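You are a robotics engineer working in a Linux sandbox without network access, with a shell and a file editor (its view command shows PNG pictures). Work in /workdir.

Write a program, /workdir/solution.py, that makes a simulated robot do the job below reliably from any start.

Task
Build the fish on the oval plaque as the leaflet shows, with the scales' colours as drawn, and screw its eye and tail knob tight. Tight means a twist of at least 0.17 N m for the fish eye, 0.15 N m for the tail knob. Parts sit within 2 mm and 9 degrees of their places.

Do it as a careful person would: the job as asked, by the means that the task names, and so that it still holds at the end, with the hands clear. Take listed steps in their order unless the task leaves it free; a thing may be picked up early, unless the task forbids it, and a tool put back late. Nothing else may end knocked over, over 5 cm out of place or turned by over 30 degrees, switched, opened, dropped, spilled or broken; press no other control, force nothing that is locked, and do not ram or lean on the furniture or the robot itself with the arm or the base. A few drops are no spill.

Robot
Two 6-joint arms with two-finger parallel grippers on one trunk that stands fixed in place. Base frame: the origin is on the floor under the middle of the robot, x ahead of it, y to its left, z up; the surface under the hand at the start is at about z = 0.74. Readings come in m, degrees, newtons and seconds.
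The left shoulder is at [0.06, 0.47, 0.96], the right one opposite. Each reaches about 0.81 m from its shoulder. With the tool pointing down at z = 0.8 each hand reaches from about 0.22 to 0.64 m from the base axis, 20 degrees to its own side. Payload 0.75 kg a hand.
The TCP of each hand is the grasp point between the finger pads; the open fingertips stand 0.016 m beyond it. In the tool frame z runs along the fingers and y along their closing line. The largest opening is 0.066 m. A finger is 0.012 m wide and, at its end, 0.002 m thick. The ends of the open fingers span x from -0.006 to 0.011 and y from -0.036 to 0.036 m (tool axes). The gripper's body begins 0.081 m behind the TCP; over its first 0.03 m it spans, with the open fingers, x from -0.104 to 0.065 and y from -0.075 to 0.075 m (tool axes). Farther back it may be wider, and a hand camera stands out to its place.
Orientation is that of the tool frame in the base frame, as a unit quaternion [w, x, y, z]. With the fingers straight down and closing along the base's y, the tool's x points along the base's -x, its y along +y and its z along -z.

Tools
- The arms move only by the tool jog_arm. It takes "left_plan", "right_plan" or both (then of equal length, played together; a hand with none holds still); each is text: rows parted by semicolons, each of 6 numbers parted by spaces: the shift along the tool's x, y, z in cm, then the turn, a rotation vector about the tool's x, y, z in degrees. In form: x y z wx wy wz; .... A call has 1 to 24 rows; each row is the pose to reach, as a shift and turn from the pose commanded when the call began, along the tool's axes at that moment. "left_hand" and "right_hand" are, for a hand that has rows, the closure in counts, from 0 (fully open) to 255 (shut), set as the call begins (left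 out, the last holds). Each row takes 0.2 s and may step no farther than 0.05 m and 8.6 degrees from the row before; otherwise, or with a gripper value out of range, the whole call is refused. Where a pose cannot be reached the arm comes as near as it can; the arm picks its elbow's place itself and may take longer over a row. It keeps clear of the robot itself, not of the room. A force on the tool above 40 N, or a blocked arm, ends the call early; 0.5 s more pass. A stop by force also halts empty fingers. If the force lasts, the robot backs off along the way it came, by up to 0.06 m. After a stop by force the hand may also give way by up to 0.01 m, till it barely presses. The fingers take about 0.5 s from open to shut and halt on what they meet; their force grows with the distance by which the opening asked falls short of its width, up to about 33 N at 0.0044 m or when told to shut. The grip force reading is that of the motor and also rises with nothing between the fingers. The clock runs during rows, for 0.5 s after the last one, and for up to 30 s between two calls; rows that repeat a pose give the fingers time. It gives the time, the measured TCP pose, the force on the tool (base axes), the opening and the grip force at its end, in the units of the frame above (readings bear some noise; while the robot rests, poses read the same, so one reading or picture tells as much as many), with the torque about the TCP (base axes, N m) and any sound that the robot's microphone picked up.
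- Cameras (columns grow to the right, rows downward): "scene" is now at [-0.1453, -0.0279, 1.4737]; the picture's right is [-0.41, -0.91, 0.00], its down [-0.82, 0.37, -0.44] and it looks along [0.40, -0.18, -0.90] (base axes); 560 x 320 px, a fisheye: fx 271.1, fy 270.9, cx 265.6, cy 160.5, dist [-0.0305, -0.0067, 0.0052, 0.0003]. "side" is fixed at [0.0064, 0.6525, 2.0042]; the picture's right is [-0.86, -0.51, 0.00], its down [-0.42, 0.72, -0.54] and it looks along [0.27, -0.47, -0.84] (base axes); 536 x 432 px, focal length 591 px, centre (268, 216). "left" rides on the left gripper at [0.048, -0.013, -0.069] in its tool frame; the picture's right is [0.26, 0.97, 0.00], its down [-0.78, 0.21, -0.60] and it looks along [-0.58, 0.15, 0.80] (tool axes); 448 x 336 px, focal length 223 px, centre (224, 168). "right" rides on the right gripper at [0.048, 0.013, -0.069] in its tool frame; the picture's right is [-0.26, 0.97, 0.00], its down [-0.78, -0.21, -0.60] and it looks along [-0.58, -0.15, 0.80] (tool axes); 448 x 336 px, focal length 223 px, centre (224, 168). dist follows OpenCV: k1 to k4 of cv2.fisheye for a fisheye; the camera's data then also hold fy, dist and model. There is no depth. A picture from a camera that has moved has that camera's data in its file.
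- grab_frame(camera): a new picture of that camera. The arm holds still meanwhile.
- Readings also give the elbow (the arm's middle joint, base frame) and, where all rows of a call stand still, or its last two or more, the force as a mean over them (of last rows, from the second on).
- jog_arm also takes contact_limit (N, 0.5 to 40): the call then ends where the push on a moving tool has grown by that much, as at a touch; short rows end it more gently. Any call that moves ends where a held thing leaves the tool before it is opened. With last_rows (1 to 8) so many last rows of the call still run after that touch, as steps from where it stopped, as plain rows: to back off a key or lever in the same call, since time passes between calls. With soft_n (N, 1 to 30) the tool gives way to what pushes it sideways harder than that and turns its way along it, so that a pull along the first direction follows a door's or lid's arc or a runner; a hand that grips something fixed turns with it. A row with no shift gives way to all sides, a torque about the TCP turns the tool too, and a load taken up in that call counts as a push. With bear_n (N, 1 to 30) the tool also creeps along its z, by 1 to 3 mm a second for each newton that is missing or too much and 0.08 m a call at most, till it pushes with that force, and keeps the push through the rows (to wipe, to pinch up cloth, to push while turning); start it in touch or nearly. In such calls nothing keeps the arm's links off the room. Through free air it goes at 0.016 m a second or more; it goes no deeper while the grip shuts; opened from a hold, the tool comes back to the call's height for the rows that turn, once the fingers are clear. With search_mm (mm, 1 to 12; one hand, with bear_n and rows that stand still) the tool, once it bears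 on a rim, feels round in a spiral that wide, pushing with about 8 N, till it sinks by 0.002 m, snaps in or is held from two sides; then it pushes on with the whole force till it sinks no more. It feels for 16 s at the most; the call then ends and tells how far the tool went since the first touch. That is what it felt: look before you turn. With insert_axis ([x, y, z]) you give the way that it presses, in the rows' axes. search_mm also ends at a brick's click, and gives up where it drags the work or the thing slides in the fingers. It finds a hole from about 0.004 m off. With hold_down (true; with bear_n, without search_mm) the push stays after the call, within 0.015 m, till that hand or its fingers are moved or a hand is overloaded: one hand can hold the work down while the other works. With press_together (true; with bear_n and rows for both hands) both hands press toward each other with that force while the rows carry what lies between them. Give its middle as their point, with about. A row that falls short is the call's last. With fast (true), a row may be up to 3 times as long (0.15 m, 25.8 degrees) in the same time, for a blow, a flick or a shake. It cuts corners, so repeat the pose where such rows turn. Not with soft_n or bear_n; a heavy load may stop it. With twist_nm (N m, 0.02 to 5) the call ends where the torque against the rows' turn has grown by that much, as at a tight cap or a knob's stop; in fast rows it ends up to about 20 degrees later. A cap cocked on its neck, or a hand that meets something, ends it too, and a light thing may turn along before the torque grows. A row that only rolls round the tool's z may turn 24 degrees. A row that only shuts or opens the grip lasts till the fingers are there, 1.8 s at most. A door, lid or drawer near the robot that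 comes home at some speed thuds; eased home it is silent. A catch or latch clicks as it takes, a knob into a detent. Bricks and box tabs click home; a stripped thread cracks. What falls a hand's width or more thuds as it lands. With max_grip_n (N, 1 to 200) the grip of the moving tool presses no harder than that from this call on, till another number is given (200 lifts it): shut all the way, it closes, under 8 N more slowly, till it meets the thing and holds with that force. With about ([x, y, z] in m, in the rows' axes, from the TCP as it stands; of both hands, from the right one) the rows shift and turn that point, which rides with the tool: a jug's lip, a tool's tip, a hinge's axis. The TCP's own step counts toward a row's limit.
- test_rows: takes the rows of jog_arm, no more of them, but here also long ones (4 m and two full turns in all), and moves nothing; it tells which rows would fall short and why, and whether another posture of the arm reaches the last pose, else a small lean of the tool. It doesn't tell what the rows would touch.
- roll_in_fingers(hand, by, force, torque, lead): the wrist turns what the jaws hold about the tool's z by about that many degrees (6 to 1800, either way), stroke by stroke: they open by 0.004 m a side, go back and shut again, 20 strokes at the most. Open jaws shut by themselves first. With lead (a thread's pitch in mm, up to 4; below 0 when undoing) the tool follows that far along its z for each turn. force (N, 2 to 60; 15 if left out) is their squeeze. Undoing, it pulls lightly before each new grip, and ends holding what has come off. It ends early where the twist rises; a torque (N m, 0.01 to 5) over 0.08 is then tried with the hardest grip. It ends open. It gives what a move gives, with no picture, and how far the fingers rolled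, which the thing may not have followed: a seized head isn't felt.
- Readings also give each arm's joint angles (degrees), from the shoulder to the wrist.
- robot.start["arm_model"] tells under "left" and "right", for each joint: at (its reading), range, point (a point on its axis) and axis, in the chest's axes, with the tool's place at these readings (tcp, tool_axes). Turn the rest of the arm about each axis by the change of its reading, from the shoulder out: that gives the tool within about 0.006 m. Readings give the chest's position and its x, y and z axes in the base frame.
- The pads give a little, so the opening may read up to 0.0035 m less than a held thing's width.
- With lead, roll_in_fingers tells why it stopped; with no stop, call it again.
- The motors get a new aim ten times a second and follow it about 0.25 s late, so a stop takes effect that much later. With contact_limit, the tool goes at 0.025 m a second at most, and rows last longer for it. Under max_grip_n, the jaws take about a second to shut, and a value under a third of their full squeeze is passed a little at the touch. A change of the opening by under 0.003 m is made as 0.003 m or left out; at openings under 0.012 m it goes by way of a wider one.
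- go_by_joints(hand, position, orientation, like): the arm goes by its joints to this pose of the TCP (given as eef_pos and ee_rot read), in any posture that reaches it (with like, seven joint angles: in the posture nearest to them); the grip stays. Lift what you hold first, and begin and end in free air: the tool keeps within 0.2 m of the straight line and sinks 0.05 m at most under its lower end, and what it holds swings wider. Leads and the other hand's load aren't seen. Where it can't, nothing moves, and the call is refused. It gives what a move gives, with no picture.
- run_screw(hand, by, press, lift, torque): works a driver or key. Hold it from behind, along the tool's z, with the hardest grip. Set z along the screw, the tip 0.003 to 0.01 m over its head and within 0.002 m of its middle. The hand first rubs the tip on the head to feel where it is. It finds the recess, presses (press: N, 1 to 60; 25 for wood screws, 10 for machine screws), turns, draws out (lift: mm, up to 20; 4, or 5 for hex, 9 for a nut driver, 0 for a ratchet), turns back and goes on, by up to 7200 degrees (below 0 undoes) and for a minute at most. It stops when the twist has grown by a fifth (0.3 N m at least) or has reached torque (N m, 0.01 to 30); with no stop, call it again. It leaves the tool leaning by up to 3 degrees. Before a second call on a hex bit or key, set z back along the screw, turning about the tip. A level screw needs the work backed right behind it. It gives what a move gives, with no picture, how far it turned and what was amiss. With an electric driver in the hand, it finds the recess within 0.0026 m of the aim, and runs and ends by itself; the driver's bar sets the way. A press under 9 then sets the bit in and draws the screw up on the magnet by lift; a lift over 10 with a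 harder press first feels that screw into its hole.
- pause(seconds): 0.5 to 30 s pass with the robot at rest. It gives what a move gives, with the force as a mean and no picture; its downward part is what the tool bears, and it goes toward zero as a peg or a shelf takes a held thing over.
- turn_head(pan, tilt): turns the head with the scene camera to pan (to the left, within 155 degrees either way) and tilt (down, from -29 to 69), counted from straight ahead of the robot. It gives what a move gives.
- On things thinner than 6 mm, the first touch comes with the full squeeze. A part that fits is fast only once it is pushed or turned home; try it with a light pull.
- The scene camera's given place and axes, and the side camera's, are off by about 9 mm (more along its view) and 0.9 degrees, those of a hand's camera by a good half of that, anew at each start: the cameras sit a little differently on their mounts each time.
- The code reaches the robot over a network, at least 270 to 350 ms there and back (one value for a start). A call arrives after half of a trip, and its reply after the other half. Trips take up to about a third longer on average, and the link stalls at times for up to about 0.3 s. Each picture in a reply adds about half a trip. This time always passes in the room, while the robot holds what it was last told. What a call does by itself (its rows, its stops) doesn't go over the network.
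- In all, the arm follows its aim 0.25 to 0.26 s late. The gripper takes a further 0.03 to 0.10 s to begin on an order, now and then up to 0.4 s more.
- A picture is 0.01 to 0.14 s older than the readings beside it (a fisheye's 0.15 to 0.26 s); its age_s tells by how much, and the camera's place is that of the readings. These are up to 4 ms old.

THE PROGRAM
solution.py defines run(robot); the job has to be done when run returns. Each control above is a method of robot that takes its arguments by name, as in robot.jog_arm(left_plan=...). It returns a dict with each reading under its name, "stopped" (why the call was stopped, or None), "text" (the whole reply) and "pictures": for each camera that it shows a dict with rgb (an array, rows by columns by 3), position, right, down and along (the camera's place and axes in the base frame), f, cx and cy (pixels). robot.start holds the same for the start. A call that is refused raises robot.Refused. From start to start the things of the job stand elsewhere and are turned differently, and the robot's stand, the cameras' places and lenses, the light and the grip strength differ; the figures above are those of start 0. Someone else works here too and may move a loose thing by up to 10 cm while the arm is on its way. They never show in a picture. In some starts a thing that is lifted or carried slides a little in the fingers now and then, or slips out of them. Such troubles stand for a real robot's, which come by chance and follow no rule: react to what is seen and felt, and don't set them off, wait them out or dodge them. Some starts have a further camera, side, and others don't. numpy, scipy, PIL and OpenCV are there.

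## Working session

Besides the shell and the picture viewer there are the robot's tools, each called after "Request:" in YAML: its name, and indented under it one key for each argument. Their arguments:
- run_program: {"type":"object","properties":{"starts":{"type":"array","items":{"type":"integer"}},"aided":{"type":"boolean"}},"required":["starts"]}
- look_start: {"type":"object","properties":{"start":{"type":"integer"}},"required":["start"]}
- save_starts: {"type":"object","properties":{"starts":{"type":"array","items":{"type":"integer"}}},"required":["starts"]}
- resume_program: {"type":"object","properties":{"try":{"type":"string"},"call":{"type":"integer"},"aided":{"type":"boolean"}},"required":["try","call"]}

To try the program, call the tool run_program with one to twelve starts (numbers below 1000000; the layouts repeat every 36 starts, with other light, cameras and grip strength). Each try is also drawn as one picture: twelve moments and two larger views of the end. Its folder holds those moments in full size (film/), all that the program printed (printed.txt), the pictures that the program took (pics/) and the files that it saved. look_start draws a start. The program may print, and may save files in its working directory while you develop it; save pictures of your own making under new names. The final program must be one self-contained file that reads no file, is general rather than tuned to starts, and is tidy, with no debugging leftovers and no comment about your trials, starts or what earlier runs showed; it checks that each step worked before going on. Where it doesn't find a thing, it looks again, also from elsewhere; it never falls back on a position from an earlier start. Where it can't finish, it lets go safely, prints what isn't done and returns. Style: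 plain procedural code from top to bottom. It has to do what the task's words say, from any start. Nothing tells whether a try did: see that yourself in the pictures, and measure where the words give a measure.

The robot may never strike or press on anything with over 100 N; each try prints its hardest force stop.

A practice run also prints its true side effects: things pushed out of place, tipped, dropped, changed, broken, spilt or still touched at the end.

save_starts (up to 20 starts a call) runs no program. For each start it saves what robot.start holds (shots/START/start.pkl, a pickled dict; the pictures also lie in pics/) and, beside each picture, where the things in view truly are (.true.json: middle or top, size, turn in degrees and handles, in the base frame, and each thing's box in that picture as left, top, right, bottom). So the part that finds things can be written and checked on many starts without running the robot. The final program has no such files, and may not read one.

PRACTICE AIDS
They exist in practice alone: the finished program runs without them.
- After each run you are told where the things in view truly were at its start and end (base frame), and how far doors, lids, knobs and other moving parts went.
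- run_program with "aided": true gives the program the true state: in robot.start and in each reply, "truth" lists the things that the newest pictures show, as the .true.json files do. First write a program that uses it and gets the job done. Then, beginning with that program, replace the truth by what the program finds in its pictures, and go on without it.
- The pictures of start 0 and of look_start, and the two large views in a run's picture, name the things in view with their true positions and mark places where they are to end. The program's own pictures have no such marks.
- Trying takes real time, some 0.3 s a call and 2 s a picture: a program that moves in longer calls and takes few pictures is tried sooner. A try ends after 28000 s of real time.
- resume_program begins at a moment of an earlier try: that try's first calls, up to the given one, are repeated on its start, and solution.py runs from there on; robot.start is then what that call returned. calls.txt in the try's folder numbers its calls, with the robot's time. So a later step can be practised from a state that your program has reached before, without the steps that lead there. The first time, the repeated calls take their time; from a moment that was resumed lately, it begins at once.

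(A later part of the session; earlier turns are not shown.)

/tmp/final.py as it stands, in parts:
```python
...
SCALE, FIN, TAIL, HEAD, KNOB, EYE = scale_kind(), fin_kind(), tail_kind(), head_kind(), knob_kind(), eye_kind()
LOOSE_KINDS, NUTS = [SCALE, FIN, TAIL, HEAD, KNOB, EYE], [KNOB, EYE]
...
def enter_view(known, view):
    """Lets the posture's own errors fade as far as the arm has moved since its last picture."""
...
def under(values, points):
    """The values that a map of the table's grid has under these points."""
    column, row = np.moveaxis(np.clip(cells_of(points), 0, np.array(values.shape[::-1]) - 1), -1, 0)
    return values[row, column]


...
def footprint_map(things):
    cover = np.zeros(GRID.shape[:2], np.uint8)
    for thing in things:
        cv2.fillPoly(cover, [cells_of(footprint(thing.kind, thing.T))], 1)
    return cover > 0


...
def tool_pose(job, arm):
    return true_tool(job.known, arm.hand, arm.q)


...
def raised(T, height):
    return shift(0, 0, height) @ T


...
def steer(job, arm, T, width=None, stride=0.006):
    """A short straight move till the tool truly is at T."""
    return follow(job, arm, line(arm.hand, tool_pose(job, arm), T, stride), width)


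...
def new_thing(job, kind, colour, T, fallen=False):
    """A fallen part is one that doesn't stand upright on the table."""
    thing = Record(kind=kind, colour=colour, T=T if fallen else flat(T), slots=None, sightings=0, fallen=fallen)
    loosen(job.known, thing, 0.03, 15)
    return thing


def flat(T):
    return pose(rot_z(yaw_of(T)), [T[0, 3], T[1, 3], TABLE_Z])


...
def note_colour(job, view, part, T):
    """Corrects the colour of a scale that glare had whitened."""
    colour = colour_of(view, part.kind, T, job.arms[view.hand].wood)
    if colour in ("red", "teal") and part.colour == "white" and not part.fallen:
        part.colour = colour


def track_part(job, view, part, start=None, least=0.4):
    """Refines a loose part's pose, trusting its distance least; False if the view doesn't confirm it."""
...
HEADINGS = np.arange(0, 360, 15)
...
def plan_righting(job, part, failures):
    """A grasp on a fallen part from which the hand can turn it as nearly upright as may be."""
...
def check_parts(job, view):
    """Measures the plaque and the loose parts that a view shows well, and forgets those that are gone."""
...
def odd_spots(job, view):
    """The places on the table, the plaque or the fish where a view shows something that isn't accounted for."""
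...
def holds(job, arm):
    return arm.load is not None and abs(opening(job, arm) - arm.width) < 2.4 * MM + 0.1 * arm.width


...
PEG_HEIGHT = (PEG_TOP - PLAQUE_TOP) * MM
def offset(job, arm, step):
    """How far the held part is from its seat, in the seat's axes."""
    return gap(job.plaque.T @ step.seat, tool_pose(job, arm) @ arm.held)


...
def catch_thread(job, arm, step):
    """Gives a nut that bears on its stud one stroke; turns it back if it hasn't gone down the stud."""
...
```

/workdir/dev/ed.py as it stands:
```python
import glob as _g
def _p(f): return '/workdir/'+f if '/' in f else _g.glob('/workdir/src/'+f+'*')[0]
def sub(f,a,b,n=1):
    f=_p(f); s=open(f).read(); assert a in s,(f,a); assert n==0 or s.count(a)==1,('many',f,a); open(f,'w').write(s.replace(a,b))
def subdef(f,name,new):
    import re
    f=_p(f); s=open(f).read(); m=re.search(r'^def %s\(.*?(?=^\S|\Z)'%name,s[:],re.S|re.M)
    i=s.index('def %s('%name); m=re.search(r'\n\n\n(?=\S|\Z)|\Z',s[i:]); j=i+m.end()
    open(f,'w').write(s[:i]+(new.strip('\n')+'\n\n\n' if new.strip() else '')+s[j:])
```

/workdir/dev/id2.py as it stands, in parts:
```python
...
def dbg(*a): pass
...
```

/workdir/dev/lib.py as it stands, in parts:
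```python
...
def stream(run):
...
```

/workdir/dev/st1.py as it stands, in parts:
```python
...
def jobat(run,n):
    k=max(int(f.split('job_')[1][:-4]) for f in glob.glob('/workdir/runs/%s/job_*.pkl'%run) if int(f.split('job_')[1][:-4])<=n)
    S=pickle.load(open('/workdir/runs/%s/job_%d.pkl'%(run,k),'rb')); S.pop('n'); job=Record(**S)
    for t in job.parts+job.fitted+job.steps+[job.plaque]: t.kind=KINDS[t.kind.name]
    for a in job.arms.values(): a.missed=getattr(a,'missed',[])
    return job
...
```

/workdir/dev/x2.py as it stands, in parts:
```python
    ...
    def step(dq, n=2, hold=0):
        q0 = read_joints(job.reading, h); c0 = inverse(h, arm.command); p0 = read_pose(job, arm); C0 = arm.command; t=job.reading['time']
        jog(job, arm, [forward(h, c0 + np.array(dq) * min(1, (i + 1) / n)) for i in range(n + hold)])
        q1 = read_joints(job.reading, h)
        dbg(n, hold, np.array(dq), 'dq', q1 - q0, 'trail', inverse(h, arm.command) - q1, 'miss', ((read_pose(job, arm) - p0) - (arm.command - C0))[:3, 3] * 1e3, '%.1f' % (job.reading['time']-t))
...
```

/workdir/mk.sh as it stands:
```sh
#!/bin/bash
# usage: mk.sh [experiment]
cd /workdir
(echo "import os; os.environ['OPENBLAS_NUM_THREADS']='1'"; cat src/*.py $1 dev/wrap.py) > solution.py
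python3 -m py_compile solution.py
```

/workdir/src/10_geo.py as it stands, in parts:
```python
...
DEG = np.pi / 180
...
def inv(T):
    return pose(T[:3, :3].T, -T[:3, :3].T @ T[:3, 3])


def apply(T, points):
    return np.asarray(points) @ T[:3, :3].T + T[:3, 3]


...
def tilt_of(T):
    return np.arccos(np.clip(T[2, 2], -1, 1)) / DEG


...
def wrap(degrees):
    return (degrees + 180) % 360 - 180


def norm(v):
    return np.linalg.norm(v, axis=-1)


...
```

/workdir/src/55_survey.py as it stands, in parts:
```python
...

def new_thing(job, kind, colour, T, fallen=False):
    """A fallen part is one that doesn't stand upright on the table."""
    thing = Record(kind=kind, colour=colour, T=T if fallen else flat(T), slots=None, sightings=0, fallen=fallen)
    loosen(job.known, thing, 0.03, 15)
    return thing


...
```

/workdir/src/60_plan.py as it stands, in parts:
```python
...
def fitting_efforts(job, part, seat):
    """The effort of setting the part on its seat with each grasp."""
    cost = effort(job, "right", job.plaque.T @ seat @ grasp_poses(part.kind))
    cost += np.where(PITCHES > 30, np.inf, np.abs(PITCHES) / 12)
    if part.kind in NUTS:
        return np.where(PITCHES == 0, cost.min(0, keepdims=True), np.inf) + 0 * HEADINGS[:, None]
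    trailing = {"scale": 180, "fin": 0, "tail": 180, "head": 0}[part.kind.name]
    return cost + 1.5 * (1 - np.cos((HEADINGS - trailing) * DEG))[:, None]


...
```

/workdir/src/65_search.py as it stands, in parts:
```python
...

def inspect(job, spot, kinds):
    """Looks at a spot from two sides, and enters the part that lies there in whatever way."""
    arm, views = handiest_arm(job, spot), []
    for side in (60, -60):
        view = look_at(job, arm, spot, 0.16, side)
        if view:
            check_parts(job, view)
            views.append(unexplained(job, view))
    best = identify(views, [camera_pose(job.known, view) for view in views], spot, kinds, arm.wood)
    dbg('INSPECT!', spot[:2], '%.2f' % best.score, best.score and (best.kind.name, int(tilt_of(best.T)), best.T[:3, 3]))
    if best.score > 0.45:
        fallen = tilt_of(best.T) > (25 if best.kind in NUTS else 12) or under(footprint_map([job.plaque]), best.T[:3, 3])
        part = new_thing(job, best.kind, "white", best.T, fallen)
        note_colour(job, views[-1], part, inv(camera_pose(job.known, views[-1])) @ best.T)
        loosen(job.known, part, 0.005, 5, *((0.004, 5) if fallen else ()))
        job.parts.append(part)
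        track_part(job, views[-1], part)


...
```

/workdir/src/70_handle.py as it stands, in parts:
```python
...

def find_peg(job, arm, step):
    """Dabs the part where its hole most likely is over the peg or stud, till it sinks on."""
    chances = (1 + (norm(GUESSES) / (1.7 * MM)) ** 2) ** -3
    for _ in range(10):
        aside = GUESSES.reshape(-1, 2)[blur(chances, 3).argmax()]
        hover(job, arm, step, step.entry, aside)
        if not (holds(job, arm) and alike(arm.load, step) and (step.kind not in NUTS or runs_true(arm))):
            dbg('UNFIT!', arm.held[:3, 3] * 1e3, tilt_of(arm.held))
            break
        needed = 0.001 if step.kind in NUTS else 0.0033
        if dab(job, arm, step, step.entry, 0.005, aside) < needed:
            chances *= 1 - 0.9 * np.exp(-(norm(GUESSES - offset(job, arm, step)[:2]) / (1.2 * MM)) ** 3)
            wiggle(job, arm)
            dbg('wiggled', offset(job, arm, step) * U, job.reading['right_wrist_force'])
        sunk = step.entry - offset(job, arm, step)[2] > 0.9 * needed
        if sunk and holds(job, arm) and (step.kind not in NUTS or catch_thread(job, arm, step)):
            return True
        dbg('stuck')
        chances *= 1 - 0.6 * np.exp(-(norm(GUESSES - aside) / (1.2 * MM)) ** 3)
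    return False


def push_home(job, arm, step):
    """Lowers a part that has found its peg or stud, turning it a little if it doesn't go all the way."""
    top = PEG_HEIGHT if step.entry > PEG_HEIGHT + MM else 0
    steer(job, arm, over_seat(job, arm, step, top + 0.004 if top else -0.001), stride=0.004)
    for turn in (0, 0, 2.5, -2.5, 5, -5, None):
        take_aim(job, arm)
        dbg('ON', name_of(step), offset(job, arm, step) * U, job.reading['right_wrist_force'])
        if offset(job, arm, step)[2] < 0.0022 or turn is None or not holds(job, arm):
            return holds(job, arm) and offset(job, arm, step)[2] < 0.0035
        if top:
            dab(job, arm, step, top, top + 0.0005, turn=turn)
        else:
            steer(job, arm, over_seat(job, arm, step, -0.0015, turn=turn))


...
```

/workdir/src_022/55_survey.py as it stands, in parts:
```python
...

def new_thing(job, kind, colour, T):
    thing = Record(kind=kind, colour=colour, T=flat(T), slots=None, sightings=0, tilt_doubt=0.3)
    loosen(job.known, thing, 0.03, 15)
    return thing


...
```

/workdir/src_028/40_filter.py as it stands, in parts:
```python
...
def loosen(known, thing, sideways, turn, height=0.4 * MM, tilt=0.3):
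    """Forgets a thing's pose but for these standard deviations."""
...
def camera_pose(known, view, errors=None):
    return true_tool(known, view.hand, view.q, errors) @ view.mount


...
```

```bash
cd /workdir && rm -rf src_030 && cp -r src src_030 && cat > /tmp/e.py <<'E'
exec(open('/workdir/dev/ed.py').read())
sub('65','''def inspect(job, spot, kinds):''','''def lies_so(job, view, part, T, fallen):
    """Takes a part to be at T, as fallen or else flat on the table; False if the view speaks against that."""
    part.T, part.fallen = T if fallen else flat(T), fallen
    note_colour(job, view, part, inv(camera_pose(job.known, view)) @ T)
    loosen(job.known, part, 0.005, 5, *((0.004, 5) if fallen else ()))
    return track_part(job, view, part)


def inspect(job, spot, kinds):''')
sub('65','''        fallen = tilt_of(best.T) > (25 if best.kind in NUTS else 12) or under(footprint_map([job.plaque]), best.T[:3, 3])
        part = new_thing(job, best.kind, "white", best.T, fallen)
        note_colour(job, views[-1], part, inv(camera_pose(job.known, views[-1])) @ best.T)
        loosen(job.known, part, 0.005, 5, *((0.004, 5) if fallen else ()))
        job.parts.append(part)
        track_part(job, views[-1], part)
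''','''        job.parts.append(new_thing(job, best.kind, "white", best.T))
        seems = tilt_of(best.T) > (25 if best.kind in NUTS else 12) or under(footprint_map([job.plaque]), best.T[:3, 3])
        for fallen in (seems, True, seems):
            if lies_so(job, views[-1], job.parts[-1], best.T, fallen):
                break
''')
sub('55','''def new_thing(job, kind, colour, T, fallen=False):
    """A fallen part is one that doesn't stand upright on the table."""
    thing = Record(kind=kind, colour=colour, T=T if fallen else flat(T), slots=None, sightings=0, fallen=fallen)''','''def new_thing(job, kind, colour, T):
    """A thing that stands upright on the table; one that doesn't is called fallen."""
    thing = Record(kind=kind, colour=colour, T=flat(T), slots=None, sightings=0, fallen=False)''')
sub('60','''    trailing = {"scale": 180, "fin": 0, "tail": 180, "head": 0}[part.kind.name]
    return cost + 1.5 * (1 - np.cos((HEADINGS - trailing) * DEG))[:, None]''','''    best_view = {"scale": 180, "fin": 0, "tail": 180, "head": 70}[part.kind.name]
    return cost + 1.5 * (1 - np.cos((np.abs(wrap(HEADINGS)) - best_view) * DEG))[:, None]''')
sub('70','''def find_peg(job, arm, step):''','''def slides_on(job, arm, step):
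    """Whether a part that seems to have found its peg or stud is nearly down, or else goes on down freely."""
    height = offset(job, arm, step)[2]
    if height < PEG_HEIGHT + 0.009:
        return True
    steer(job, arm, raised(tool_pose(job, arm), -0.005), stride=0.002)
    dbg('slid on', offset(job, arm, step) * U, job.reading['right_wrist_force'])
    return height - offset(job, arm, step)[2] > (0.002 if job.reading[arm.hand + "_wrist_force"][2] < 7 else 0.004)


def find_peg(job, arm, step):''')
sub('70','(step.kind not in NUTS or catch_thread(job, arm, step)):','(catch_thread if step.kind in NUTS else slides_on)(job, arm, step):')
sub('70','''        if offset(job, arm, step)[2] < 0.0022 or turn is None or not holds(job, arm):
            return''','''        if not 0.0022 < offset(job, arm, step)[2] < PEG_HEIGHT + 0.012 or turn is None or not holds(job, arm):
            return''')
E
python3 /tmp/e.py; grep -n "new_thing(" src/*.py | cut -c1-140; cat src/40_filter.py | sed -n 1,60p; cat dev/id2.py
```

```text
src/55_survey.py:20:def new_thing(job, kind, colour, T):
src/55_survey.py:134:            part = new_thing(job, fit.kind, fit.colour, camera_pose(job.known, view) @ fit.T)
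src/55_survey.py:187:            job.plaque = new_thing(job, PLAQUE, "brown", camera_pose(job.known, view) @ fit.T)
src/65_search.py:139:        job.parts.append(new_thing(job, best.kind, "white", best.T))
# ---------------------------------------------------------------- what is known of arms and things
#
# One Kalman filter holds each arm's errors and each thing's pose. An arm has six joint offsets,
# six give-ways under the hand's weight, six joint errors that hold only near one posture and
# a shift of the fingers on the wrist.

ARM_SIGMAS = np.r_[1, 0.6, 0.6, 2.5, 2.5, 2.5, 0.01, 1, 1.5, 1.5, 2, 0.01,
                   0.1, 0.1, 0.1, 0.35, 0.35, 0.2, MM, MM, MM]
ARM_MEANS = np.r_[np.zeros(9), 7.7, 2.5, np.zeros(10)]
ARM_SLOTS = {"left": np.arange(21), "right": np.arange(21, 42)}


def new_filter():
    return Record(x=np.tile(ARM_MEANS, 2), P=np.diag(np.tile(ARM_SIGMAS, 2) ** 2),
                  posture={hand: np.zeros(6) for hand in HANDS})


def likeness(known, hand, q):
    return np.exp(-0.5 * (((q - known.posture[hand]) / 25) ** 2).sum())


def true_tool(known, hand, q, errors=None):
    """Where the tool truly is when the joints read q."""
    e = known.x[ARM_SLOTS[hand]] if errors is None else errors
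    bent = q + e[:6] + e[6:12] * sag_levers(hand, q) + e[12:18] * likeness(known, hand, q)
    return forward(hand, bent) @ pose(p=e[18:])


def reading_for(known, hand, T):
    """The pose that the arm reads when the tool truly is at T."""
    read = T
    for _ in range(4):
        q = inverse(hand, read)
        read = forward(hand, q) @ inv(true_tool(known, hand, q)) @ T
    return read


def variances(sideways, turn, height, tilt):
    """The covariance of a pose with these standard deviations, in m and degrees."""
    return np.diag(np.array([sideways, sideways, height, tilt * DEG, tilt * DEG, turn * DEG]) ** 2)


def on_level(T, spread):
    """A covariance in the table's axes turned into those of the pose T."""
    turn = np.kron(np.eye(2), T[:3, :3])
    return turn.T @ spread @ turn


def loosen(known, thing, sideways, turn, height=0.4 * MM, tilt=0.3):
    """Forgets a thing's pose but for these standard deviations."""
    if thing.slots is None:
        thing.slots = np.arange(6) + len(known.P)
        known.P = np.pad(known.P, (0, 6))
    known.P[thing.slots] = known.P[:, thing.slots] = 0
    known.P[np.ix_(thing.slots, thing.slots)] = on_level(thing.T, variances(sideways, turn, height, tilt))


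def jostle(known, thing, sideways, turn):
    """Allows for a thing having slid on the table by about this much."""
    known.P[np.ix_(thing.slots, thing.slots)] += on_level(thing.T, variances(sideways, turn, 0, 0))
import sys; A=sys.argv[1:]; __name__='x'; exec(open('/workdir/dev/st1.py').read())
def dbg(*a): pass
ims=[];lab=[]
for a in A:
    run,ns=a.split(':'); L,V=stream(run); ks=sorted(V)
    for n in ns.split(','):
        kind={'k':KNOB,'e':EYE,'s':SCALE,'h':HEAD}[n[-1]]; i=ks.index(int(n[:-1])); job=jobat(run,ks[i]+3); job.parts=[p for p in job.parts if p.kind is not kind]
        vs=[V[k] for k in ks[i-2:i+1]]
        for v in vs: enter_view(job.known,v); check_parts(job,v)
        aim=apply(camera_pose(job.known,vs[2]),np.array([0,-.36,.93])*.16)
        spots=odd_spots(job,vs[0]); spot=min(spots,key=lambda s:norm(s-aim),default=aim)
        if norm((spot-aim)[:2])>.018: spot=np.r_[aim[:2],TABLE_Z+.028]
        t=time.time(); us=[unexplained(job,v) for v in vs[1:]]; C=[camera_pose(job.known,v) for v in us]
        b=identify(us,C,spot,[kind],job.arms['right'].wood)
        print(run,n,len(spots),spot*1e3,'%.2f'%b.score,b.score and (int(tilt_of(b.T)),apply(b.T,[0,0,.007])*1e3),'%.0fs'%(time.time()-t))
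        for u,c in zip(us,C):
            im=bgr(u); im[~u.free]//=2
            if b.score: overlay(u,kind.shape,inv(c)@b.T,im,(0,255,0))
            x,y=project(u,apply(inv(c),spot)).astype(int); im=cv2.getRectSubPix(im,(130,130),(float(x),float(y))); ims.append(cv2.resize(im,(200,200))); lab.append(run[9:]+' '+n)
mont(ims,6,'/workdir/v/a.png',1,lab)
```

```bash
cd /workdir && cat > dev/id3.py <<'E'
import sys; A=sys.argv[1:]; __name__='x'; exec(open('/workdir/dev/st1.py').read())
def dbg(*a):
    if a[0]!='fit': print('  ',*a)
for a in A:
    run,ns=a.split(':'); L,V=stream(run); ks=sorted(V)
    for n in ns.split(','):
        kind={'k':KNOB,'e':EYE,'s':SCALE,'h':HEAD,'f':FIN,'t':TAIL}[n[-1]]; i=ks.index(int(n[:-1])); job=jobat(run,ks[i]+3)
        vs=[V[k] for k in ks[i-2:i+1]]
        enter_view(job.known,vs[2]); aim=apply(camera_pose(job.known,vs[2]),np.array([0,-.36,.93])*.16)
        job.parts=[p for p in job.parts if not(p.kind is kind and norm((p.T[:3,3]-aim)[:2])<.04)]
        enter_view(job.known,vs[0]); check_parts(job,vs[0])
        spots=odd_spots(job,vs[0]); spot=min(spots,key=lambda s:norm(s-aim),default=aim)
        it=iter(vs[1:])
        def look_at(*a):
            v=next(it); enter_view(job.known,v); return v
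        c=len(job.parts); inspect(job,spot,[kind])
        if len(job.parts)>c:
            p=job.parts[-1]; print(run,n,'fallen',p.fallen,p.T[:3,3]*1e3,tilt_of(p.T))
            if p.fallen:
              for f in range(3):
                pl=plan_righting(job,p,f); print('   plan',pl.cost,pl.arm.hand,pl.width,tilt_of(p.T@pl.grasp))
E
python3 dev/id3.py 030_start68:571h,583h,595h 030_start78:663h,734h 2>&1 | cut -c1-160 | tail -30
```

```text
   INSPECT! [ 0.34 -0.43] 0.86 ('head', 6, array([ 0.34, -0.44,  0.74]))
030_start68 571h fallen True [ 343.32 -436.45  744.01] 6.180336611231045
   plan 0.0729147432516471 right 0.027800000000000002 178.17713141870883
   plan 0.18155132506605104 right 0.027800000000000002 177.34149466870883
   plan 0.3589739939437666 right 0.027800000000000002 175.84478470621036
   INSPECT! [ 0.34 -0.43] 0.85 ('head', 6, array([ 0.34, -0.44,  0.74]))
030_start68 583h fallen True [ 343.19 -436.37  744.23] 6.156194285724374
   plan 0.07385775113125094 right 0.027800000000000002 178.15355622171873
   plan 0.18184255994836343 right 0.027800000000000002 177.33421379665103
   plan 0.3574183062328952 right 0.027800000000000002 175.84860286792573
   INSPECT! [ 0.34 -0.43] 0.86 ('head', 6, array([ 0.34, -0.44,  0.74]))
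030_start68 595h fallen True [ 343.34 -436.74  744.17] 5.901256109910984
   plan 0.08394979328605645 right 0.027800000000000002 177.90125516784857
   plan 0.1854822368652852 right 0.027800000000000002 177.243221873728
   plan 0.3511505412985464 right 0.027800000000000002 175.87877667124093
   INSPECT! [ 0.51 -0.45] 0.86 ('head', 1, array([ 0.51, -0.44,  0.74]))
030_start78 663h fallen False [ 512.83 -440.21  740.01] 0.20408794251144424
   INSPECT! [ 0.51 -0.45] 0.86 ('head', 1, array([ 0.51, -0.44,  0.74]))
030_start78 734h fallen False [ 514.95 -440.8   740.02] 0.2659921194561908
```

```bash
cd /workdir && grep -c DROPPED runs/030_*/dbg.txt | tr '\n' ' '; echo; grep -h "INSPECT\|REST!\|DROPPED\|NOT SEATED\|BAD GRIP\|UNFIT\|SEARCH\|NOT SEEN\|MOVED\|LINE UP\|GONE" runs/030_start{69,70,71,72,73,74,75,76,77}/dbg.txt | awk '{print $2,$3}' | sed 's/\[.*//' | sort | uniq -c
```

```text
runs/030_start68/dbg.txt:2 runs/030_start69/dbg.txt:0 runs/030_start70/dbg.txt:0 runs/030_start71/dbg.txt:1 runs/030_start72/dbg.txt:0 runs/030_start73/dbg.txt:0 runs/030_start74/dbg.txt:0 runs/030_start75/dbg.txt:3 runs/030_start76/dbg.txt:2 runs/030_start77/dbg.txt:0 runs/030_start78/dbg.txt:1 runs/030_start79/dbg.txt:2 
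      1 BAD GRIP
      3 DROPPED red
      3 DROPPED teal
     14 INSPECT! 
      2 NOT SEEN
      3 REST! 
      1 SEARCH red
      1 SEARCH tail
      1 UNFIT! 
```

```bash
cd /workdir && ./mk.sh && python3 -m py_compile solution.py && df -h /workdir | tail -1 && du -sh runs
```

```text
/dev/vda        252G   16G   66G  20% /
13G	runs
```

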